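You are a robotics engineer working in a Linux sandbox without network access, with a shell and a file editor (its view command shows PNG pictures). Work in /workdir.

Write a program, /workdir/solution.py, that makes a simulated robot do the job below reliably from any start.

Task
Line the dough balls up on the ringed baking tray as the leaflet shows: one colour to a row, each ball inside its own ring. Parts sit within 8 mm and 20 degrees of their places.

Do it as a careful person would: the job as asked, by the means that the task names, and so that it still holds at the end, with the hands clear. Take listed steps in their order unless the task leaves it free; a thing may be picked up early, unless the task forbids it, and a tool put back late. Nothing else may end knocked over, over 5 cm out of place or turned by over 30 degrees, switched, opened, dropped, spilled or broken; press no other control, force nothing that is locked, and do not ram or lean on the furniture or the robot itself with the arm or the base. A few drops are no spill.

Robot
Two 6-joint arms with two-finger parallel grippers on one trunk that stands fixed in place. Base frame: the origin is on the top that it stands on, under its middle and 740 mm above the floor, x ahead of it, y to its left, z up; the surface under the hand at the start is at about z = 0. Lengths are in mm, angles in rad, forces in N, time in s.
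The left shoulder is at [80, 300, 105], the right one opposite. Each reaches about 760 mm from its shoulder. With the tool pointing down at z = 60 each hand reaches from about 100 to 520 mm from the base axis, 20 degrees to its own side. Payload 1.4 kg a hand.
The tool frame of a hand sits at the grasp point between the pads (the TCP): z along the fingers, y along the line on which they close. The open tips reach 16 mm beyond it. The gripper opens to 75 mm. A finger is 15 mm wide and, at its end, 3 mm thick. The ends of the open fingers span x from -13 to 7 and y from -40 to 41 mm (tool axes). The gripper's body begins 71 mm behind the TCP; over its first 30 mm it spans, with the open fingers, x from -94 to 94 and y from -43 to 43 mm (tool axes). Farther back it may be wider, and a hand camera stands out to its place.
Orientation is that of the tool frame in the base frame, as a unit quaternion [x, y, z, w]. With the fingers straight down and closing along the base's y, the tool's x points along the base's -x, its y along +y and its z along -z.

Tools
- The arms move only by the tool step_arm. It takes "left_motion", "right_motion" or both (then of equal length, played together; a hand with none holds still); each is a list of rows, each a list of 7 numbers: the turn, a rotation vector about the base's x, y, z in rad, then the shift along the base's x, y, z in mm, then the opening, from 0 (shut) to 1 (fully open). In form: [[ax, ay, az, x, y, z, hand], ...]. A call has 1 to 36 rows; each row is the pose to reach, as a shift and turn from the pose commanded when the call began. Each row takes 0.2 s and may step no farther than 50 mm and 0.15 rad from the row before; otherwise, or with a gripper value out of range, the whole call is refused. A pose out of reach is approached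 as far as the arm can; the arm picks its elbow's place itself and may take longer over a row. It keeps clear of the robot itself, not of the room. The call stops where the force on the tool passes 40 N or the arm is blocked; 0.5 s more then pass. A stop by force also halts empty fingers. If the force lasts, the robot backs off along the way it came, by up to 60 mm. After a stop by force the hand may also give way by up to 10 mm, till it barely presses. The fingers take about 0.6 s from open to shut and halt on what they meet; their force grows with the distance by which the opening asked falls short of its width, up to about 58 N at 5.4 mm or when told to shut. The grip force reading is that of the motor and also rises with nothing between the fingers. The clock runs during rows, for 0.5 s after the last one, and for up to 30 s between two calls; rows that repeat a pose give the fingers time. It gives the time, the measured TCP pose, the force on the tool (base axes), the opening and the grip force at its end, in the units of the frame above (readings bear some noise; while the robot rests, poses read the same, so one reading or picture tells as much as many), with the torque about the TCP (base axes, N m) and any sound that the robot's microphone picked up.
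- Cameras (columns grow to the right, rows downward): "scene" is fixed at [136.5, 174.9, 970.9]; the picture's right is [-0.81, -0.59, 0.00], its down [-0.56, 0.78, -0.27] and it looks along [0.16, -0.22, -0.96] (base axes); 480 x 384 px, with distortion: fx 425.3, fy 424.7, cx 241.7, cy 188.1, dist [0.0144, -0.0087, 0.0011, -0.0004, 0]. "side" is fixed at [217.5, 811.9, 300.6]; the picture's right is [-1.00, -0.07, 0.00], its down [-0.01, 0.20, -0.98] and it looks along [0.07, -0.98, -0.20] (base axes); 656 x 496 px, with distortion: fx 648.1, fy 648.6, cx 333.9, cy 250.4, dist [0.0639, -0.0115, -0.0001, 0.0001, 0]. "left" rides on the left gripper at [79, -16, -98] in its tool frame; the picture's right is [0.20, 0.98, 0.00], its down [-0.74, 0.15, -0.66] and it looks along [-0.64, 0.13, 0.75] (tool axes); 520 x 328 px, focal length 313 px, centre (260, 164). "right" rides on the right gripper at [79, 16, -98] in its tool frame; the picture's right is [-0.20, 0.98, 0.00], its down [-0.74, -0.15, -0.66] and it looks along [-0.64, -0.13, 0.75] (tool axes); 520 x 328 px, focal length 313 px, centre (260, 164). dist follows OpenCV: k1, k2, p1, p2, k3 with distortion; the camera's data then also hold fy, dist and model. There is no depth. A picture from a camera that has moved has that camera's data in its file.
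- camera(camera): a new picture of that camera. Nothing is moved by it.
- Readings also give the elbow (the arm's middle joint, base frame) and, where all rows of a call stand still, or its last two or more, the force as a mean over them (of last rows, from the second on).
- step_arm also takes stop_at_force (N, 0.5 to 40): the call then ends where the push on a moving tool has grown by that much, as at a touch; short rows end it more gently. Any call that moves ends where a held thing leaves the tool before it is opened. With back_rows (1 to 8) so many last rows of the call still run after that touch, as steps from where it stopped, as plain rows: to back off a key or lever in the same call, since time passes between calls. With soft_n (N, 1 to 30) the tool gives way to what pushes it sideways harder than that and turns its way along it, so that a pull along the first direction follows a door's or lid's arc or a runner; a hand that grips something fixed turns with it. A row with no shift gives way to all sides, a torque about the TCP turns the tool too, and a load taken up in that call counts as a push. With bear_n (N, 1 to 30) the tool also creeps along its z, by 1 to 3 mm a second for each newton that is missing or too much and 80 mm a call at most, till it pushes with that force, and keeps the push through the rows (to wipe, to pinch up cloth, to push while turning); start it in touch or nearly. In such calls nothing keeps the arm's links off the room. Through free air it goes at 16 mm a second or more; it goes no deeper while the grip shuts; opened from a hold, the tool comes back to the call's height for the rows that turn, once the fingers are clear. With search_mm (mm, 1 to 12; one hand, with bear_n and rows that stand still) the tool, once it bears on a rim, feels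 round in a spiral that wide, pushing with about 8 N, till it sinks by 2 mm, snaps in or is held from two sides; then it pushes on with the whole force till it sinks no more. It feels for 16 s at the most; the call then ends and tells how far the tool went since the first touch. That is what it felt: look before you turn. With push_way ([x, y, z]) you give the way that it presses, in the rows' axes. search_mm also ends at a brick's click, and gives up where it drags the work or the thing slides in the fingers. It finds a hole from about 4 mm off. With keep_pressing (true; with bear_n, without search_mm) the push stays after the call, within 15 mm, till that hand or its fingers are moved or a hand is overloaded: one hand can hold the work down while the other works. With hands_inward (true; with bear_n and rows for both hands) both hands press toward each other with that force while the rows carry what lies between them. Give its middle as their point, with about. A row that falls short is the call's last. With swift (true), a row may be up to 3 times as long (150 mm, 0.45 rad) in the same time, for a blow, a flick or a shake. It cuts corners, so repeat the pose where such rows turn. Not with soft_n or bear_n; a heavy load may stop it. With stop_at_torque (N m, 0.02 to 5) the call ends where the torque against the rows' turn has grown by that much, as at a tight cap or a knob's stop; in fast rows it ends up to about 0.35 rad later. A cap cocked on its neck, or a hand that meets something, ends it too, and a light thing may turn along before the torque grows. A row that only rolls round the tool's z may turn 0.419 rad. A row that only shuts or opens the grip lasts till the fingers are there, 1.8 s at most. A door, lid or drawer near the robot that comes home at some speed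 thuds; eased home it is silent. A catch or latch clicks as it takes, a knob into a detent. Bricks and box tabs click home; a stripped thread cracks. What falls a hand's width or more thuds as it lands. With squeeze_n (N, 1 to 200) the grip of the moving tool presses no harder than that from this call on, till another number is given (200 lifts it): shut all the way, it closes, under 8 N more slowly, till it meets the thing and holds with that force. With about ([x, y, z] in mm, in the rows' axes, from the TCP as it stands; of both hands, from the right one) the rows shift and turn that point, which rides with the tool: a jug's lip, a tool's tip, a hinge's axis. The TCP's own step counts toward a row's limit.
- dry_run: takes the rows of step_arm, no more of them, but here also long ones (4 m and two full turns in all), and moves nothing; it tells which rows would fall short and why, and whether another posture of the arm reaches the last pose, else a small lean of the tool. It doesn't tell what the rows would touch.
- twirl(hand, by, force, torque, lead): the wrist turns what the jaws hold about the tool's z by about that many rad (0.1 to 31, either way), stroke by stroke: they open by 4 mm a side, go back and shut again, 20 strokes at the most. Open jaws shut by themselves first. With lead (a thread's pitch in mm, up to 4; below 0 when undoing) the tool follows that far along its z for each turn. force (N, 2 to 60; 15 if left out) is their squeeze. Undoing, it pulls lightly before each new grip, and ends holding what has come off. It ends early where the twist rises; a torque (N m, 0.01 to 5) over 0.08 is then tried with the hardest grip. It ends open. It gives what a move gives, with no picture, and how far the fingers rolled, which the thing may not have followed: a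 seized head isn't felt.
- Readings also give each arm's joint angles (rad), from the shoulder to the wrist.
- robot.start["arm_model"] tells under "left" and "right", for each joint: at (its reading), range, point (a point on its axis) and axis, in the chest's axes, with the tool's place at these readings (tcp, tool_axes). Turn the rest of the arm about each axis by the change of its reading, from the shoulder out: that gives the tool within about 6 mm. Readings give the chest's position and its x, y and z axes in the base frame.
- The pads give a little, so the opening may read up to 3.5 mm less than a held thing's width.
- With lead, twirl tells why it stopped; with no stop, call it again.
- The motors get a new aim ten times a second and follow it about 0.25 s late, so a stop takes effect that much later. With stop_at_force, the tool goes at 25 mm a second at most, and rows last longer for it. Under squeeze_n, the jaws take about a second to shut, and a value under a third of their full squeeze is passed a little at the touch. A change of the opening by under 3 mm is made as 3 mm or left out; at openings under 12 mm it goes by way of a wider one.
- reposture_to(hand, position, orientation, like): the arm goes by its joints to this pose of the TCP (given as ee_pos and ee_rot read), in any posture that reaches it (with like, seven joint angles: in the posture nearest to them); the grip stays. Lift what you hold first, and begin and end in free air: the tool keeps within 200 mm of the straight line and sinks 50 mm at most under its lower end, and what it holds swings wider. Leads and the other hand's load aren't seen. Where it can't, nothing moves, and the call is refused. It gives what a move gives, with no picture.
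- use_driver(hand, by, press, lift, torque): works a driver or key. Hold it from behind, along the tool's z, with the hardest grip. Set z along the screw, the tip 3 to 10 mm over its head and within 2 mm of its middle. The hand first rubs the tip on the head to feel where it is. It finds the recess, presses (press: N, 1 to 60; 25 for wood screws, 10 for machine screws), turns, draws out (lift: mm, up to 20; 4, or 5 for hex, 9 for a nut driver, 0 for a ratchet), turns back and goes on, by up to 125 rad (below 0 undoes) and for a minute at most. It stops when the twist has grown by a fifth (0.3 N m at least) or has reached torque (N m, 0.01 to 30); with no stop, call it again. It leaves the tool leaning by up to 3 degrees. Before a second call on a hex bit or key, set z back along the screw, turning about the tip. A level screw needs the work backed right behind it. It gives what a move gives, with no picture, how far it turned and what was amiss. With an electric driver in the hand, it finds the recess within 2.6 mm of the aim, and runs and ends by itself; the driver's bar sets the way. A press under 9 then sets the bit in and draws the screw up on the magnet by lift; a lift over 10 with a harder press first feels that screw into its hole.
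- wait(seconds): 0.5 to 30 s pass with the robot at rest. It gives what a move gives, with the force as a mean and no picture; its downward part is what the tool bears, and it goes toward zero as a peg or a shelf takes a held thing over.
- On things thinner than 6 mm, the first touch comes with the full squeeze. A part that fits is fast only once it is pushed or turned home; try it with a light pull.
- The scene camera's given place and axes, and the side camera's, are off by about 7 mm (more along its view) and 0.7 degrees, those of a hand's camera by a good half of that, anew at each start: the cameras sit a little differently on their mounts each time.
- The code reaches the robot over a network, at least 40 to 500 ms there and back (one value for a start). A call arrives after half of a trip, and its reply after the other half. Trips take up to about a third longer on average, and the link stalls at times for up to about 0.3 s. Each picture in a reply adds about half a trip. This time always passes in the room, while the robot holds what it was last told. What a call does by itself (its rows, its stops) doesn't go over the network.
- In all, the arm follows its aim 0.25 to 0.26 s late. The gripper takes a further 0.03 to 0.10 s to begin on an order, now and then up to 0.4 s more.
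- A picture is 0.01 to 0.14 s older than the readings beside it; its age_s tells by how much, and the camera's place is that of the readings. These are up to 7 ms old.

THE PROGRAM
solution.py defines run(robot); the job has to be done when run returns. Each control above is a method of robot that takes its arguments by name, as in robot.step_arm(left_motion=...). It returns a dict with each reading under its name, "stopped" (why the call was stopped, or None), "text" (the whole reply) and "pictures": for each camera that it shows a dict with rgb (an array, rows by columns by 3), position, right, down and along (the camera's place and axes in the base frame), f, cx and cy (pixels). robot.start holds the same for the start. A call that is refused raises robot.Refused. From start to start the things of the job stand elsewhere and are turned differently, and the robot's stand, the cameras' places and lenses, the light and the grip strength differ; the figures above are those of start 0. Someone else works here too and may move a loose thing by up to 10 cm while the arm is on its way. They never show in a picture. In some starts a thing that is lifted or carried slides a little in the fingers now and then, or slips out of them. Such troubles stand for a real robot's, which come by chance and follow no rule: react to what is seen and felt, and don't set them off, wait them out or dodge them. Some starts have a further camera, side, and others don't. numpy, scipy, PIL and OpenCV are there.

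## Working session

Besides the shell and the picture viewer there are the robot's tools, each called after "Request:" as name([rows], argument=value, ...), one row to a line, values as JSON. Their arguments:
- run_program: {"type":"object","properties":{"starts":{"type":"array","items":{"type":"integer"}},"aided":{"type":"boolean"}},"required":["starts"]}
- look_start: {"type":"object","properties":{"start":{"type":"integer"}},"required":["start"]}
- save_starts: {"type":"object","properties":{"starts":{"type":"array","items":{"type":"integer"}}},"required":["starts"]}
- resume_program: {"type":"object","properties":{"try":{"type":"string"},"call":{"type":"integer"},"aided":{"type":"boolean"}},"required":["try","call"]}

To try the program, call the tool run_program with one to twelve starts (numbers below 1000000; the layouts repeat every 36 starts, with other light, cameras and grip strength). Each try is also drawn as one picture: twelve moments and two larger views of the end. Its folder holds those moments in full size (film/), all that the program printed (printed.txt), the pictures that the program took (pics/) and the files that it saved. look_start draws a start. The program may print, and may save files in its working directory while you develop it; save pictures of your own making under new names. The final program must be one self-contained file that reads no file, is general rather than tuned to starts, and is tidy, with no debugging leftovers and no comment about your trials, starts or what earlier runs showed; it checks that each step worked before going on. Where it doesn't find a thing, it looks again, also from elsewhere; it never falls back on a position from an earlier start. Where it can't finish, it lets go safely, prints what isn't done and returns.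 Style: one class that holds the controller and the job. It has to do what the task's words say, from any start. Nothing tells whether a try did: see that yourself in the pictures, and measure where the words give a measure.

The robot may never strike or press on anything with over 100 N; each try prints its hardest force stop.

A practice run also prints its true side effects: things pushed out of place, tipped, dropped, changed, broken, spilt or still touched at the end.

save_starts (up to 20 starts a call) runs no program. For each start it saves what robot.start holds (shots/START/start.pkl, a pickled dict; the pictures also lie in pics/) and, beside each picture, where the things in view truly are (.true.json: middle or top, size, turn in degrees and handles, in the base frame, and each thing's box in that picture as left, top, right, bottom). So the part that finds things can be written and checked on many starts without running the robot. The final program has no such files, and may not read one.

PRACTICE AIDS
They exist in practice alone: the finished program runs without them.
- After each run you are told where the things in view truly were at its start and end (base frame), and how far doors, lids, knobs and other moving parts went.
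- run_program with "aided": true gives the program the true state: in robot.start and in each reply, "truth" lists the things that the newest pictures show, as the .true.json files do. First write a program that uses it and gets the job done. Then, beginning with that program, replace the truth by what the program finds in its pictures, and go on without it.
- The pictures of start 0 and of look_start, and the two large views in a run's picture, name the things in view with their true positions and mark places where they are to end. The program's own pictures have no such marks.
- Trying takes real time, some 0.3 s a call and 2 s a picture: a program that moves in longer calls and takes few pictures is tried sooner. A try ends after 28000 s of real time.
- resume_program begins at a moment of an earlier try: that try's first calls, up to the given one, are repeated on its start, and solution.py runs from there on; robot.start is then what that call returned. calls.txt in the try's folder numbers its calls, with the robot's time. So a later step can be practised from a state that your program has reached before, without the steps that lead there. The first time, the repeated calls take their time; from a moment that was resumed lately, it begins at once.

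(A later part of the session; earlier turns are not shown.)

Request:
run_program(starts=[4,6,8,9,12,17,20,30])

```text
start 4: the program ran to its end; ended at 24 s after 51 calls; force stops 0; side effects: none; picture: runs/007_start4/film.png
truly, at the start (base frame, mm): ringed baking tray middle [307.0, 231.0, 14.0], turned -31.0 degrees; chilled dough ball middle [197.0, -138.0, 16.0], turned -13.0 degrees; chilled dough ball middle [318.0, -85.0, 16.0], turned 84.0 degrees; chilled dough ball middle [251.0, -204.0, 16.0], turned 131.0 degrees; chilled dough ball middle [309.0, -206.0, 16.0], turned -137.0 degrees; chilled dough ball middle [252.0, -141.0, 16.0], turned -91.0 degrees; chilled dough ball middle [370.0, -271.0, 16.0], turned -3.0 degrees; chilled dough ball middle [315.0, -145.0, 16.0], turned -160.0 degrees; chilled dough ball middle [309.0, -267.0, 16.0], turned -110.0 degrees; chilled dough ball middle [254.0, -80.0, 16.0], turned -173.0 degrees; chilled dough ball middle [189.0, -263.0, 16.0], turned -111.0 degrees; chilled dough ball middle [194.0, -204.0, 16.0], turned -89.0 degrees; chilled dough ball middle [250.0, -267.0, 16.0], turned -69.0 degrees; chilled dough ball middle [372.0, -147.0, 16.0], turned -19.0 degrees; chilled dough ball middle [198.0, -77.0, 16.0], turned 175.0 degrees; chilled dough ball middle [374.0, -84.0, 16.0], turned -45.0 degrees
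truly, at the end (base frame, mm): ringed baking tray middle [307.0, 231.0, 14.0], turned -31.0 degrees; chilled dough ball middle [197.0, -138.0, 16.0], turned -13.0 degrees; chilled dough ball middle [318.0, -85.0, 16.0], turned 84.0 degrees; chilled dough ball middle [251.0, -204.0, 16.0], turned 131.0 degrees; chilled dough ball middle [309.0, -206.0, 16.0], turned -137.0 degrees; chilled dough ball middle [252.0, -141.0, 16.0], turned -91.0 degrees; chilled dough ball middle [370.0, -271.0, 16.0], turned -3.0 degrees; chilled dough ball middle [315.0, -145.0, 16.0], turned -160.0 degrees; chilled dough ball middle [309.0, -267.0, 16.0], turned -110.0 degrees; chilled dough ball middle [254.0, -80.0, 16.0], turned -173.0 degrees; chilled dough ball middle [189.0, -263.0, 16.0], turned -111.0 degrees; chilled dough ball middle [194.0, -204.0, 16.0], turned -89.0 degrees; chilled dough ball middle [250.0, -267.0, 16.0], turned -69.0 degrees; chilled dough ball middle [372.0, -147.0, 16.0], turned -19.0 degrees; chilled dough ball middle [198.0, -77.0, 16.0], turned 175.0 degrees; chilled dough ball middle [374.0, -84.0, 16.0], turned -45.0 degrees
all short: row 15, 16, 17, 18, 19 (row 15: joint 4 at its end (1 is at the shoulder); short by 7.0 mm and 0.0 rad; no clear posture reaches the last pose from here; it does with the tool turned by [0.122, -0.227
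far 4 105 70 ['left hand would fall short: row 13, 14, 15, 16, 17, 18, 19 (row 13: joint 4 at its end (1 is at the shoulder); short by 10.0 mm and 0.0 rad; no clear posture reaches the last pose from here; it does with the tool turned by [-0.0
far 10 0 20 ["left hand would fall short: row 12, 13, 14, 15, 16, 17, 18, 19 (row 12: the arm can't take that pose from this posture; short by 11.0 mm and 0.0 rad; no clear posture reaches the last pose from here; it does with the tool turned
far 10 0 70 ['left hand would fall short: row 10, 11, 12, 13, 14, 15, 16, 17, 18, 19 (row 10: joint 4 at its end (1 is at the shoulder); short by 10.0 mm and 0.0 rad; no clear posture reaches the last pose from here; it does with the tool tur
far 20 0 20 ["left hand would fall short: row 16, 17, 18, 19 (row 16: the arm can't take that pose from this posture; short by 7.0 mm and 0.0 rad; no clear posture reaches the last pose from here; it does with the tool turned by [0.0, -0.262,
far 20 0 70 ["left hand would fall short: row 14, 15, 16, 17, 18, 19 (row 14: the arm can't take that pose from this posture; short by 6.0 mm and 0.0 rad; no clear posture reaches the last pose from here; it does with the tool turned by [0.34
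pole 0 ["left hand would fall short: row 13, 14, 15, 16, 17 (row 13: the arm would meet the robot's body; short by 6.0 mm and 0.017 rad; no clear posture reaches the last pose from here)"]
pole -60 ["left hand would fall short: row 13, 14, 15, 16, 17 (row 13: the arm would meet the robot's body; short by 11.0 mm and 0.035 rad; no clear posture reaches the last pose from here; it does with the tool turned by [0.209, 0.489, 0.
pole -90 ["left hand would fall short: row 17 (row 17: the arm would meet the robot's body; short by 13.0 mm and 0.035 rad; no clear posture reaches the last pose from here; it does with the tool turned by [-0.035, 0.262, 0.0] rad about th
pole 60 ["left hand would fall short: row 9, 10, 11, 12, 13, 14, 15, 16, 17 (row 9: the arm would meet the robot's body; short by 4.0 mm and 0.017 rad; no clear posture reaches the last pose from here)"]
pole 90 ["left hand would fall short: row 11, 12, 13, 14, 15, 16, 17 (row 11: the arm would meet the robot's body; short by 10.0 mm and 0.035 rad; no clear posture reaches the last pose from here)"]

start 6: the program ran to its end; ended at 7 s after 6 calls; force stops 0; side effects: none; picture: runs/007_start6/film.png
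truly, at the start (base frame, mm): ringed baking tray middle [288.0, 604.0, 14.0], turned -40.0 degrees; chilled dough ball middle [192.0, 255.0, 16.0], turned -8.0 degrees; chilled dough ball middle [309.0, 317.0, 16.0], turned 88.0 degrees; chilled dough ball middle [252.0, 193.0, 16.0], turned 135.0 degrees; chilled dough ball middle [310.0, 196.0, 16.0], turned -133.0 degrees; chilled dough ball middle [247.0, 256.0, 16.0], turned -87.0 degrees; chilled dough ball middle [375.0, 136.0, 16.0], turned 1.0 degrees; chilled dough ball middle [310.0, 257.0, 16.0], turned -156.0 degrees; chilled dough ball middle [314.0, 135.0, 16.0], turned -106.0 degrees; chilled dough ball middle [244.0, 317.0, 16.0], turned -168.0 degrees; chilled dough ball middle [194.0, 130.0, 16.0], turned -106.0 degrees; chilled dough ball middle [195.0, 189.0, 16.0], turned -84.0 degrees; chilled dough ball middle [255.0, 130.0, 16.0], turned -64.0 degrees; chilled dough ball middle [368.0, 260.0, 16.0], turned -14.0 degrees; chilled dough ball middle [189.0, 316.0, 16.0], turned 179.0 degrees; chilled dough ball middle [365.0, 323.0, 16.0], turned -41.0 degrees
truly, at the end (base frame, mm): ringed baking tray middle [288.0, 604.0, 14.0], turned -40.0 degrees; chilled dough ball middle [192.0, 255.0, 16.0], turned -8.0 degrees; chilled dough ball middle [309.0, 317.0, 16.0], turned 88.0 degrees; chilled dough ball middle [252.0, 193.0, 16.0], turned 135.0 degrees; chilled dough ball middle [310.0, 196.0, 16.0], turned -133.0 degrees; chilled dough ball middle [247.0, 256.0, 16.0], turned -87.0 degrees; chilled dough ball middle [375.0, 136.0, 16.0], turned 1.0 degrees; chilled dough ball middle [310.0, 257.0, 16.0], turned -156.0 degrees; chilled dough ball middle [314.0, 135.0, 16.0], turned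 -106.0 degrees; chilled dough ball middle [244.0, 317.0, 16.0], turned -168.0 degrees; chilled dough ball middle [194.0, 130.0, 16.0], turned -106.0 degrees; chilled dough ball middle [195.0, 189.0, 16.0], turned -84.0 degrees; chilled dough ball middle [255.0, 130.0, 16.0], turned -64.0 degrees; chilled dough ball middle [368.0, 260.0, 16.0], turned -14.0 degrees; chilled dough ball middle [189.0, 316.0, 16.0], turned 179.0 degrees; chilled dough ball middle [365.0, 323.0, 16.0], turned -41.0 degrees
1.8 [330.3, 298.6, 219.2] [332.0, -298.8, 219.9] [0.003, -0.094, 0.0, 1.531, 1.356, 1.567, 0.003] []
6.1 [-130.7, 493.3, 220.3] [-131.3, -493.2, 221.0] [-2.351, -0.096, 0.0, 1.529, 1.354, 1.569, 0.003] []

start 8: the program ran to its end; ended at 8 s after 6 calls; force stops 0; side effects: none; picture: runs/007_start8/film.png
truly, at the start (base frame, mm): ringed baking tray middle [250.0, 66.0, 14.0], turned -12.0 degrees; chilled dough ball middle [222.0, -213.0, 16.0], turned -20.0 degrees; chilled dough ball middle [349.0, -175.0, 16.0], turned 76.0 degrees; chilled dough ball middle [267.0, -286.0, 16.0], turned 123.0 degrees; chilled dough ball middle [325.0, -295.0, 16.0], turned -144.0 degrees; chilled dough ball middle [276.0, -223.0, 16.0], turned -99.0 degrees; chilled dough ball middle [376.0, -367.0, 16.0], turned -10.0 degrees; chilled dough ball middle [338.0, -235.0, 16.0], turned -168.0 degrees; chilled dough ball middle [317.0, -355.0, 16.0], turned -118.0 degrees; chilled dough ball middle [286.0, -162.0, 16.0], turned 180.0 degrees; chilled dough ball middle [198.0, -335.0, 16.0], turned -118.0 degrees; chilled dough ball middle [211.0, -278.0, 16.0], turned -96.0 degrees; chilled dough ball middle [258.0, -348.0, 16.0], turned -76.0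 degrees; chilled dough ball middle [395.0, -244.0, 16.0], turned -26.0 degrees; chilled dough ball middle [231.0, -153.0, 16.0], turned 168.0 degrees; chilled dough ball middle [405.0, -182.0, 16.0], turned -52.0 degrees
truly, at the end (base frame, mm): ringed baking tray middle [250.0, 66.0, 14.0], turned -12.0 degrees; chilled dough ball middle [222.0, -213.0, 16.0], turned -20.0 degrees; chilled dough ball middle [349.0, -175.0, 16.0], turned 76.0 degrees; chilled dough ball middle [267.0, -286.0, 16.0], turned 123.0 degrees; chilled dough ball middle [325.0, -295.0, 16.0], turned -144.0 degrees; chilled dough ball middle [276.0, -223.0, 16.0], turned -99.0 degrees; chilled dough ball middle [376.0, -367.0, 16.0], turned -10.0 degrees; chilled dough ball middle [338.0, -235.0, 16.0], turned -168.0 degrees; chilled dough ball middle [317.0, -355.0, 16.0], turned -118.0 degrees; chilled dough ball middle [286.0, -162.0, 16.0], turned 180.0 degrees; chilled dough ball middle [198.0, -335.0, 16.0], turned -118.0 degrees; chilled dough ball middle [211.0, -278.0, 16.0], turned -96.0 degrees; chilled dough ball middle [258.0, -348.0, 16.0], turned -76.0 degrees; chilled dough ball middle [395.0, -244.0, 16.0], turned -26.0 degrees; chilled dough ball middle [231.0, -153.0, 16.0], turned 168.0 degrees; chilled dough ball middle [405.0, -182.0, 16.0], turned -52.0 degrees
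1.9 [331.7, 297.8, 219.3] [329.0, -299.5, 219.5] [0.005, -0.086, 0.0, 1.522, 1.361, 1.567, 0.009] []
6.2 [-128.3, 491.7, 219.5] [-132.4, -493.9, 222.8] [-2.347, -0.105, 0.0, 1.539, 1.354, 1.569, 0.002] []

start 9: the program ran to its end; ended at 7 s after 6 calls; force stops 0; side effects: none; picture: runs/007_start9/film.png
truly, at the start (base frame, mm): ringed baking tray middle [264.0, 77.0, 14.0], turned 22.0 degrees; chilled dough ball middle [224.0, -277.0, 16.0], turned 9.0 degrees; chilled dough ball middle [316.0, -181.0, 16.0], turned 106.0 degrees; chilled dough ball middle [299.0, -317.0, 16.0], turned 153.0 degrees; chilled dough ball middle [354.0, -297.0, 16.0], turned -115.0 degrees; chilled dough ball middle [276.0, -259.0, 16.0], turned -69.0 degrees; chilled dough ball middle [434.0, -334.0, 16.0], turned 19.0 degrees; chilled dough ball middle [336.0, -238.0, 16.0], turned -138.0 degrees; chilled dough ball middle [377.0, -354.0, 16.0], turned -88.0 degrees; chilled dough ball middle [254.0, -201.0, 16.0], turned -150.0 degrees; chilled dough ball middle [264.0, -395.0, 16.0], turned -88.0 degrees; chilled dough ball middle [246.0, -338.0, 16.0], turned -66.0 degrees; chilled dough ball middle [322.0, -376.0, 16.0], turned -46.0 degrees; chilled dough ball middle [390.0, -218.0, 16.0], turned 4.0 degrees; chilled dough ball middle [202.0, -220.0, 16.0], turned -163.0 degrees; chilled dough ball middle [368.0, -159.0, 16.0], turned -23.0 degrees
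truly, at the end (base frame, mm): ringed baking tray middle [264.0, 77.0, 14.0], turned 22.0 degrees; chilled dough ball middle [224.0, -277.0, 16.0], turned 9.0 degrees; chilled dough ball middle [316.0, -181.0, 16.0], turned 106.0 degrees; chilled dough ball middle [299.0, -317.0, 16.0], turned 153.0 degrees; chilled dough ball middle [354.0, -297.0, 16.0], turned -115.0 degrees; chilled dough ball middle [276.0, -259.0, 16.0], turned -69.0 degrees; chilled dough ball middle [434.0, -334.0, 16.0], turned 19.0 degrees; chilled dough ball middle [336.0, -238.0, 16.0], turned -138.0 degrees; chilled dough ball middle [377.0, -354.0, 16.0], turned -88.0 degrees; chilled dough ball middle [254.0, -201.0, 16.0], turned -150.0 degrees; chilled dough ball middle [264.0, -395.0, 16.0], turned -88.0 degrees; chilled dough ball middle [246.0, -338.0, 16.0], turned -66.0 degrees; chilled dough ball middle [322.0, -376.0, 16.0], turned -46.0 degrees; chilled dough ball middle [390.0, -218.0, 16.0], turned 4.0 degrees; chilled dough ball middle [202.0, -220.0, 16.0], turned -163.0 degrees; chilled dough ball middle [368.0, -159.0, 16.0], turned -23.0 degrees
1.8 [329.1, 299.7, 219.1] [329.2, -299.6, 218.4] [-0.002, -0.094, 0.0, 1.529, 1.365, 1.566, 0.005] []
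6.1 [-130.2, 490.7, 222.5] [-130.7, -490.4, 220.2] [-2.356, -0.094, 0.0, 1.517, 1.37, 1.566, -0.005] []

start 12: the program ran to its end; ended at 7 s after 6 calls; force stops 0; side effects: none; picture: runs/007_start12/film.png
truly, at the start (base frame, mm): ringed baking tray middle [274.0, 542.0, 14.0], turned -113.0 degrees; chilled dough ball middle [180.0, 192.0, 16.0], turned -6.0 degrees; chilled dough ball middle [294.0, 259.0, 16.0], turned 91.0 degrees; chilled dough ball middle [242.0, 132.0, 16.0], turned 138.0 degrees; chilled dough ball middle [300.0, 137.0, 16.0], turned -130.0 degrees; chilled dough ball middle [235.0, 195.0, 16.0], turned -84.0 degrees; chilled dough ball middle [367.0, 80.0, 16.0], turned 4.0 degrees; chilled dough ball middle [298.0, 199.0, 16.0], turned -153.0 degrees; chilled dough ball middle [307.0, 77.0, 16.0], turned -103.0 degrees; chilled dough ball middle [229.0, 256.0, 16.0], turned -166.0 degrees; chilled dough ball middle [187.0, 67.0, 16.0], turned -104.0 degrees; chilled dough ball middle [185.0, 126.0, 16.0], turned -82.0 degrees; chilled dough ball middle [248.0, 70.0, 16.0], turned -62.0 degrees; chilled dough ball middle [355.0, 204.0, 16.0], turned -12.0 degrees; chilled dough ball middle [174.0, 252.0, 16.0], turned -178.0 degrees; chilled dough ball middle [350.0, 267.0, 16.0], turned -38.0 degrees
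truly, at the end (base frame, mm): ringed baking tray middle [274.0, 542.0, 14.0], turned -113.0 degrees; chilled dough ball middle [180.0, 192.0, 16.0], turned -6.0 degrees; chilled dough ball middle [294.0, 259.0, 16.0], turned 91.0 degrees; chilled dough ball middle [242.0, 132.0, 16.0], turned 138.0 degrees; chilled dough ball middle [300.0, 137.0, 16.0], turned -130.0 degrees; chilled dough ball middle [235.0, 195.0, 16.0], turned -84.0 degrees; chilled dough ball middle [367.0, 80.0, 16.0], turned 4.0 degrees; chilled dough ball middle [298.0, 199.0, 16.0], turned -153.0 degrees; chilled dough ball middle [307.0, 77.0, 16.0], turned -103.0 degrees; chilled dough ball middle [229.0, 256.0, 16.0], turned -166.0 degrees; chilled dough ball middle [187.0, 67.0, 16.0], turned -104.0 degrees; chilled dough ball middle [185.0, 126.0, 16.0], turned -82.0 degrees; chilled dough ball middle [248.0, 70.0, 16.0], turned -62.0 degrees; chilled dough ball middle [355.0, 204.0, 16.0], turned -12.0 degrees; chilled dough ball middle [174.0, 252.0, 16.0], turned -178.0 degrees; chilled dough ball middle [350.0, 267.0, 16.0], turned -38.0 degrees
1.8 [328.5, 297.8, 218.9] [331.1, -298.5, 220.2] [0.002, -0.099, 0.0, 1.536, 1.36, 1.562, 0.002] []
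6.0 [-128.4, 491.5, 215.6] [-127.9, -491.5, 219.2] [-2.353, -0.101, 0.0, 1.55, 1.349, 1.566, 0.005] []

start 17: the program ran to its end; ended at 7 s after 6 calls; force stops 0; side effects: none; picture: runs/007_start17/film.png
truly, at the start (base frame, mm): ringed baking tray middle [292.0, 599.0, 14.0], turned 35.0 degrees; chilled dough ball middle [264.0, 257.0, 16.0], turned -27.0 degrees; chilled dough ball middle [395.0, 278.0, 16.0], turned 69.0 degrees; chilled dough ball middle [301.0, 179.0, 16.0], turned 116.0 degrees; chilled dough ball middle [356.0, 163.0, 16.0], turned -152.0 degrees; chilled dough ball middle [317.0, 240.0, 16.0], turned -106.0 degrees; chilled dough ball middle [399.0, 85.0, 16.0], turned -18.0 degrees; chilled dough ball middle [377.0, 221.0, 16.0], turned -175.0 degrees; chilled dough ball middle [341.0, 104.0, 16.0], turned -125.0 degrees; chilled dough ball middle [334.0, 299.0, 16.0], turned 173.0 degrees; chilled dough ball middle [226.0, 138.0, 16.0], turned -125.0 degrees; chilled dough ball middle [245.0, 194.0, 16.0], turned -103.0 degrees; chilled dough ball middle [284.0, 118.0, 16.0], turned -83.0 degrees; chilled dough ball middle [432.0, 204.0, 16.0], turned -33.0 degrees; chilled dough ball middle [281.0, 315.0, 16.0], turned 161.0 degrees; chilled dough ball middle [450.0, 265.0, 16.0], turned -60.0 degrees
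truly, at the end (base frame, mm): ringed baking tray middle [292.0, 599.0, 14.0], turned 35.0 degrees; chilled dough ball middle [264.0, 257.0, 16.0], turned -27.0 degrees; chilled dough ball middle [395.0, 278.0, 16.0], turned 69.0 degrees; chilled dough ball middle [301.0, 179.0, 16.0], turned 116.0 degrees; chilled dough ball middle [356.0, 163.0, 16.0], turned -152.0 degrees; chilled dough ball middle [317.0, 240.0, 16.0], turned -106.0 degrees; chilled dough ball middle [399.0, 85.0, 16.0], turned -18.0 degrees; chilled dough ball middle [377.0, 221.0, 16.0], turned -175.0 degrees; chilled dough ball middle [341.0, 104.0, 16.0], turned -125.0 degrees; chilled dough ball middle [334.0, 299.0, 16.0], turned 173.0 degrees; chilled dough ball middle [226.0, 138.0, 16.0], turned -125.0 degrees; chilled dough ball middle [245.0, 194.0, 16.0], turned -103.0 degrees; chilled dough ball middle [284.0, 118.0, 16.0], turned -83.0 degrees; chilled dough ball middle [432.0, 204.0, 16.0], turned -33.0 degrees; chilled dough ball middle [281.0, 315.0, 16.0], turned 161.0 degrees; chilled dough ball middle [450.0, 265.0, 16.0], turned -60.0 degrees
1.8 [331.0, 297.2, 219.9] [328.3, -297.9, 220.0] [0.005, -0.089, 0.0, 1.524, 1.361, 1.564, 0.009] []
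6.1 [-129.3, 492.7, 221.1] [-130.4, -493.3, 220.7] [-2.349, -0.099, 0.0, 1.529, 1.358, 1.571, 0.009] []

start 20: the program ran to its end; ended at 8 s after 6 calls; force stops 0; side effects: none; picture: runs/007_start20/film.png
truly, at the start (base frame, mm): ringed baking tray middle [209.0, 539.0, 14.0], turned -4.0 degrees; chilled dough ball middle [187.0, 162.0, 16.0], turned -12.0 degrees; chilled dough ball middle [308.0, 217.0, 16.0], turned 85.0 degrees; chilled dough ball middle [242.0, 96.0, 16.0], turned 131.0 degrees; chilled dough ball middle [301.0, 95.0, 16.0], turned -136.0 degrees; chilled dough ball middle [242.0, 159.0, 16.0], turned -90.0 degrees; chilled dough ball middle [362.0, 31.0, 16.0], turned -2.0 degrees; chilled dough ball middle [305.0, 157.0, 16.0], turned -159.0 degrees; chilled dough ball middle [301.0, 34.0, 16.0], turned -109.0 degrees; chilled dough ball middle [243.0, 221.0, 16.0], turned -172.0 degrees; chilled dough ball middle [181.0, 37.0, 16.0], turned -110.0 degrees; chilled dough ball middle [185.0, 96.0, 16.0], turned -88.0 degrees; chilled dough ball middle [242.0, 33.0, 16.0], turned -68.0 degrees; chilled dough ball middle [363.0, 156.0, 16.0], turned -18.0 degrees; chilled dough ball middle [188.0, 223.0, 16.0], turned 176.0 degrees; chilled dough ball middle [364.0, 219.0, 16.0], turned -44.0 degrees
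truly, at the end (base frame, mm): ringed baking tray middle [209.0, 539.0, 14.0], turned -4.0 degrees; chilled dough ball middle [187.0, 162.0, 16.0], turned -12.0 degrees; chilled dough ball middle [308.0, 217.0, 16.0], turned 85.0 degrees; chilled dough ball middle [242.0, 96.0, 16.0], turned 131.0 degrees; chilled dough ball middle [301.0, 95.0, 16.0], turned -136.0 degrees; chilled dough ball middle [242.0, 159.0, 16.0], turned -90.0 degrees; chilled dough ball middle [362.0, 31.0, 16.0], turned -2.0 degrees; chilled dough ball middle [305.0, 157.0, 16.0], turned -159.0 degrees; chilled dough ball middle [301.0, 34.0, 16.0], turned -109.0 degrees; chilled dough ball middle [243.0, 221.0, 16.0], turned -172.0 degrees; chilled dough ball middle [181.0, 37.0, 16.0], turned -110.0 degrees; chilled dough ball middle [185.0, 96.0, 16.0], turned -88.0 degrees; chilled dough ball middle [242.0, 33.0, 16.0], turned -68.0 degrees; chilled dough ball middle [363.0, 156.0, 16.0], turned -18.0 degrees; chilled dough ball middle [188.0, 223.0, 16.0], turned 176.0 degrees; chilled dough ball middle [364.0, 219.0, 16.0], turned -44.0 degrees
1.9 [330.2, 300.6, 218.1] [331.9, -298.7, 220.7] [-0.007, -0.098, 0.0, 1.539, 1.351, 1.564, 0.003] []
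6.6 [-130.9, 494.1, 218.4] [-130.1, -491.5, 220.0] [-2.347, -0.091, 0.0, 1.532, 1.349, 1.574, 0.009] []

start 30: the program ran to its end; ended at 6 s after 6 calls; force stops 0; side effects: none; picture: runs/007_start30/film.png
truly, at the start (base frame, mm): ringed baking tray middle [301.0, 206.0, 14.0], turned 7.0 degrees; chilled dough ball middle [255.0, -147.0, 16.0], turned -17.0 degrees; chilled dough ball middle [380.0, -103.0, 16.0], turned 79.0 degrees; chilled dough ball middle [304.0, -217.0, 16.0], turned 126.0 degrees; chilled dough ball middle [362.0, -224.0, 16.0], turned -142.0 degrees; chilled dough ball middle [310.0, -155.0, 16.0], turned -96.0 degrees; chilled dough ball middle [417.0, -293.0, 16.0], turned -8.0 degrees; chilled dough ball middle [372.0, -163.0, 16.0], turned -165.0 degrees; chilled dough ball middle [357.0, -285.0, 16.0], turned -115.0 degrees; chilled dough ball middle [316.0, -94.0, 16.0], turned -177.0 degrees; chilled dough ball middle [237.0, -271.0, 16.0], turned -115.0 degrees; chilled dough ball middle [247.0, -212.0, 16.0], turned -93.0 degrees; chilled dough ball middle [298.0, -280.0, 16.0], turned -73.0 degrees; chilled dough ball middle [429.0, -170.0, 16.0], turned -23.0 degrees; chilled dough ball middle [261.0, -87.0, 16.0], turned 170.0 degrees; chilled dough ball middle [436.0, -107.0, 16.0], turned -50.0 degrees
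truly, at the end (base frame, mm): ringed baking tray middle [301.0, 206.0, 14.0], turned 7.0 degrees; chilled dough ball middle [255.0, -147.0, 16.0], turned -17.0 degrees; chilled dough ball middle [380.0, -103.0, 16.0], turned 79.0 degrees; chilled dough ball middle [304.0, -217.0, 16.0], turned 126.0 degrees; chilled dough ball middle [362.0, -224.0, 16.0], turned -142.0 degrees; chilled dough ball middle [310.0, -155.0, 16.0], turned -96.0 degrees; chilled dough ball middle [417.0, -293.0, 16.0], turned -8.0 degrees; chilled dough ball middle [372.0, -163.0, 16.0], turned -165.0 degrees; chilled dough ball middle [357.0, -285.0, 16.0], turned -115.0 degrees; chilled dough ball middle [316.0, -94.0, 16.0], turned -177.0 degrees; chilled dough ball middle [237.0, -271.0, 16.0], turned -115.0 degrees; chilled dough ball middle [247.0, -212.0, 16.0], turned -93.0 degrees; chilled dough ball middle [298.0, -280.0, 16.0], turned -73.0 degrees; chilled dough ball middle [429.0, -170.0, 16.0], turned -23.0 degrees; chilled dough ball middle [261.0, -87.0, 16.0], turned 170.0 degrees; chilled dough ball middle [436.0, -107.0, 16.0], turned -50.0 degrees
1.8 [329.5, 300.9, 219.5] [331.4, -299.5, 220.6] [-0.007, -0.096, 0.0, 1.531, 1.361, 1.566, 0.0] []
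6.0 [-130.9, 491.6, 220.8] [-132.7, -490.2, 219.9] [-2.354, -0.098, 0.0, 1.527, 1.358, 1.571, 0.002] []
```

```bash
cd /workdir && ls && ls dev runs && cat dev/geo.py && cat solution.py
```

```text
dev
pics
runs
shots
solution.py
start0
dev:
geo.py
m0.png
m1.png
m2.png
mont.py
mont2.py
s0.png
sheet.py
t1.py
t2.py
t3.py
t4.py
t5.py
t6.py
t7.py
t8.py
t9.py

runs:
003_start4
004_start4
005_start4
006_start26
006_start4
007_start12
007_start17
007_start20
007_start30
007_start4
007_start6
007_start8
007_start9
import pickle,cv2,numpy as np,json
from scipy.spatial.transform import Rotation as Rot
from scipy.optimize import least_squares
from scipy.ndimage import map_coordinates
def load(i): return pickle.load(open(f'/workdir/shots/{i}/start.pkl','rb'))
def truth(i): return json.load(open(f'/workdir/shots/{i}/pics/000_scene.true.json'))['things']
def project(c,P):
    R=np.array([c['right'],c['down'],c['along']]); q=(np.asarray(P,float)-c['position'])@R.T
    x=q[...,0]/q[...,2]; y=q[...,1]/q[...,2]
    if c.get('dist') is not None:
        k1,k2,p1,p2,k3=c['dist']; r=x*x+y*y; k=1+k1*r+k2*r*r+k3*r**3
        x,y=x*k+2*p1*x*y+p2*(r+2*x*x),y*k+p1*(r+2*y*y)+2*p2*x*y
    return np.stack([c['f']*x+c['cx'],c.get('fy',c['f'])*y+c['cy']],-1)
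def rect(c,ctr,yaw,half=(170,130),z=3,res=0.5):
    u,v=np.meshgrid(np.arange(-half[0],half[0],res),np.arange(half[1],-half[1],-res))
    cs,sn=np.cos(yaw),np.sin(yaw)
    P=np.stack([ctr[0]+cs*u-sn*v,ctr[1]+sn*u+cs*v,u*0+z],-1)
    uv=project(c,P).astype(np.float32)
    return cv2.remap(c['rgb'],uv[...,0],uv[...,1],cv2.INTER_CUBIC)

def ridge(rgb,k):
    g=cv2.GaussianBlur(rgb.astype(np.float32).mean(2),(0,0),0.6)
    c=cv2.morphologyEx(g,cv2.MORPH_CLOSE,cv2.getStructuringElement(cv2.MORPH_ELLIPSE,(k,k)))
    return (c-g)/(c+15)
def ringpts(px=52,py=60,r=20.3,n=48):
    a=np.arange(n)*2*np.pi/n
    c=np.array([[i*px,j*py,0] for j in(-1,0,1) for i in range(-2,3)],float)
    d=np.stack([np.cos(a),np.sin(a),0*a],-1)
    return (c[:,None]+r*d).reshape(-1,3),np.tile(d,(15,1))
def fit(c,R,t,free=False,reach=(7,5,3,2,1.5,1.5),geo=(52,60,20.3)):
    """tray pose R,t in the camera's nominal base frame"""
    rd=ridge(c['rgb'],11); H,W=rd.shape
    geo=np.array(geo,float)
    for rc in reach:
        P,D=ringpts(*geo)
        s=np.linspace(-rc,rc,41)
        uv=project(c,(P[:,None]+s[None,:,None]*D[:,None])@R.T+t)
        ok=((uv>3)&(uv<[W-4,H-4])).all((1,2))
        v=map_coordinates(rd,[uv[...,1],uv[...,0]],order=1)
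        mx=v.max(1); k=v.argmax(1)
        ok&=(mx>0.15)&(k>0)&(k<40)
        w=np.clip(v-0.6*mx[:,None],0,None)*(np.abs(s[None]-s[k][:,None])<1.5)
        off=(w*s).sum(1)/(w.sum(1)+1e-9)
        obs=project(c,(P+off[:,None]*D)@R.T+t)[ok]
        T=np.stack([-D[:,1],D[:,0],D[:,2]],-1)
        tg=project(c,(P+T*0.5)@R.T+t)-project(c,(P-T*0.5)@R.T+t); tg/=np.linalg.norm(tg,axis=1)[:,None]
        nm=np.stack([-tg[:,1],tg[:,0]],-1)[ok]
        def res(x):
            g=geo+([0,x[6],x[7]] if free else 0)
            Q=ringpts(*g)[0][ok]
            return ((project(c,Q@(Rot.from_rotvec(x[:3]).as_matrix()@R).T+t+x[3:6])-obs)*nm).sum(1)
        o=least_squares(res,np.zeros(8 if free else 6),loss='cauchy',f_scale=max(0.4,rc/2))
        x=o.x; R=Rot.from_rotvec(x[:3]).as_matrix()@R; t=t+x[3:6]
        if free: geo=geo+[0,x[6],x[7]]
    return R,t,geo,ok.sum(),np.median(np.abs(o.fun))

def rays(c,uv):
    uv=np.asarray(uv,float).reshape(-1,2)
    K=np.array([[c['f'],0,c['cx']],[0,c.get('fy',c['f']),c['cy']],[0,0,1]])
    xy=cv2.undistortPoints(uv[:,None],K,np.array(c['dist'],float) if c.get('dist') is not None else None)[:,0]
    d=np.c_[xy,np.ones(len(xy))]@np.array([c['right'],c['down'],c['along']])
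    return d/np.linalg.norm(d,axis=1)[:,None]
def balanced(rgb):
    f=rgb.astype(np.float32); s=f[::3,::3].reshape(-1,3); g=s.mean(1)
    s=s[(g>70)&(s.max(1)<250)]
    k=np.median(s/s.mean(1,keepdims=True),0)
    return f/k.astype(np.float32)
def hue_sat(f):
    l=np.log(cv2.GaussianBlur(f,(0,0),0.8)+12)
    a=l[...,0]-l[...,1]; b=(l[...,0]+l[...,1])/2-l[...,2]
    return np.degrees(np.arctan2(a,b)),np.hypot(a,b)

HUES={'green':-29,'yellow':13,'brown':35}
def blobs(f,minarea):
    h,s=hue_sat(f); out=[]
    for name,(lo,hi) in {'green':(-50,-10),'yellow':(0,23),'brown':(25,50)}.items():
        m=((s>0.27)&(h>lo)&(h<hi)).astype(np.uint8)
        m=cv2.morphologyEx(m,cv2.MORPH_OPEN,np.ones((3,3),np.uint8))
        n,l,st,ce=cv2.connectedComponentsWithStats(m)
        for k in range(1,n):
            if st[k,4]>=minarea: out.append((name,l==k,ce[k]))
    return out
def sphere(c,f,name,mask,mode=0):
    H,W=mask.shape
    col=np.median(f[mask],0); ch=col-col.mean(); ch/=np.linalg.norm(ch)
    C=cv2.GaussianBlur(f@ch.astype(np.float32),(0,0),0.7)
    ys,xs=np.nonzero(mask); ctr=np.array([xs.mean(),ys.mean()]); r0=np.sqrt(len(xs)/np.pi)
    a=np.arange(72)*2*np.pi/72; d=np.c_[np.cos(a),np.sin(a)]
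    t=np.arange(0,r0*2+8,0.25); uv=ctr+t[None,:,None]*d[:,None]
    m=map_coordinates(mask.astype(np.float32),[uv[...,1],uv[...,0]],order=1)
    last=len(t)-1-(m[:,::-1]>0.5).argmax(1)
    s=np.arange(-5,5.01,0.25)
    uv=ctr+(t[last][:,None]+s)[...,None]*d[:,None]
    ok=((uv>0)&(uv<[W-1,H-1])).all((1,2))
    v=map_coordinates(C,[uv[...,1],uv[...,0]],order=1)
    g=-np.gradient(v,axis=1); w=np.clip(g-0.5*g.max(1,keepdims=True),0,None)
    off=(w*s).sum(1)/(w.sum(1)+1e-9)
    pts=(ctr+(t[last]+off)[:,None]*d)[ok]
    if len(pts)<20: return None
    S=np.array([1,1,13.5/12.6]); D=rays(c,pts)*S; D/=np.linalg.norm(D,axis=1)[:,None]
    keep=np.ones(len(D),bool)
    for it in range(6):
        x=np.linalg.lstsq(D[keep],np.ones(keep.sum()),rcond=None)[0]
        al=np.arccos(min(1,1/np.linalg.norm(x))); u=x/np.linalg.norm(x)
        e=(np.arccos(np.clip(D@u,-1,1))-al)*c['f']
        keep=np.abs(e)<max(0.8,2*np.median(np.abs(e)))
    return c['position']+u/S*13.5/np.sin(al),keep.sum(),e[keep].std(),al*c['f'],pts,e
import numpy as np, pickle
from scipy.spatial.transform import Rotation as Rot
np.set_printoptions(suppress=True,linewidth=200)
def run(robot):
    cmd={h:(np.array(robot.start[h+'_ee_pos']),Rot.from_quat(robot.start[h+'_ee_rot'])) for h in('left','right')}
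    def pose(h,r,az,z,tilt=0,roll=0):
        a=np.radians(az); p=np.array([60+r*np.cos(a),(300 if h=='left' else -300)+r*np.sin(a),z])
        a-=np.arcsin(44*np.sin(np.radians(roll))/r)
        return p,Rot.from_euler('z',a)*Rot.from_euler('y',-np.radians(tilt))*Rot.from_quat([0,1,0,0])*Rot.from_euler('z',np.radians(roll))
    def rows(h,poses): return [[float(x) for x in (*(R*cmd[h][1].inv()).as_rotvec(),*(p-cmd[h][0]),1.0)] for p,R in poses]
    def short(r): return [l for l in r['text'].split('\n') if 'short' in l or 'stopped' in l]
    def both(a,b,n):
        P={h:[pose(h,*((np.array(a)+(np.array(b)-a)*k/n)*[1,s,1,1,1])) for k in range(1,n+1)] for h,s in(('left',1),('right',-1))}
        r=robot.step_arm(left_motion=rows('left',P['left']),right_motion=rows('right',P['right']))
        for h in P: cmd[h]=P[h][-1]
        print(r['t'],r['left_ee_pos'],r['right_ee_pos'],r['left_joint angles'],short(r))
    z0=robot.start['left_ee_pos'][2]
    both([340,0,z0,0,0],[270,0,220,20,0],6)
    both([270,0,220,20,0],[270,135,220,20,0],18)
    P=[robot.camera(camera=c) for c in('scene','left','right','side')]
    pickle.dump(P,open('park.pkl','wb'))
    if robot.start['pictures']['scene']['f']!=482.5: return
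    def one(a,b,n):
        P=[pose('left',*(np.array(a)+(np.array(b)-a)*k/n)) for k in range(1,n+1)]
        r=robot.step_arm(left_motion=rows('left',P)); cmd['left']=P[-1]; print(short(r))
    one([270,135,220,20,0],[270,0,220,20,0],18); one([270,0,220,20,0],[270,0,90,0,0],6)
    for tilt in(-12,0,10,20):
        for roll in(0,30,60,85,105,-60,-85):
            rs=list(range(270,89,-10))
            r=robot.dry_run(left_motion=rows('left',[pose('left',270,0,20,tilt,roll)]+[pose('left',x,0,20,tilt,roll) for x in rs]))
            print('near',tilt,roll,str(short(r))[:230])
    for tilt,roll in((0,0),(0,90),(4,105),(10,0),(20,0)):
      for z in (20,70):
        rs=list(range(420,600,10))
        r=robot.dry_run(left_motion=rows('left',[pose('left',300,0,z,tilt,roll)]+[pose('left',x,0,z,tilt,roll) for x in rs]))
        print('far',tilt,roll,z,str(short(r))[:230])
    for roll in(0,-60,-90,60,90):
        pts=[(x,0) for x in range(220,59,-10)]
        r=robot.dry_run(left_motion=rows('left',[pose('left',np.hypot(x-60,y-300),np.degrees(np.arctan2(y-300,x-60)),20,0,roll) for x,y in pts]))
        print('pole',roll,str(short(r))[:230])
```

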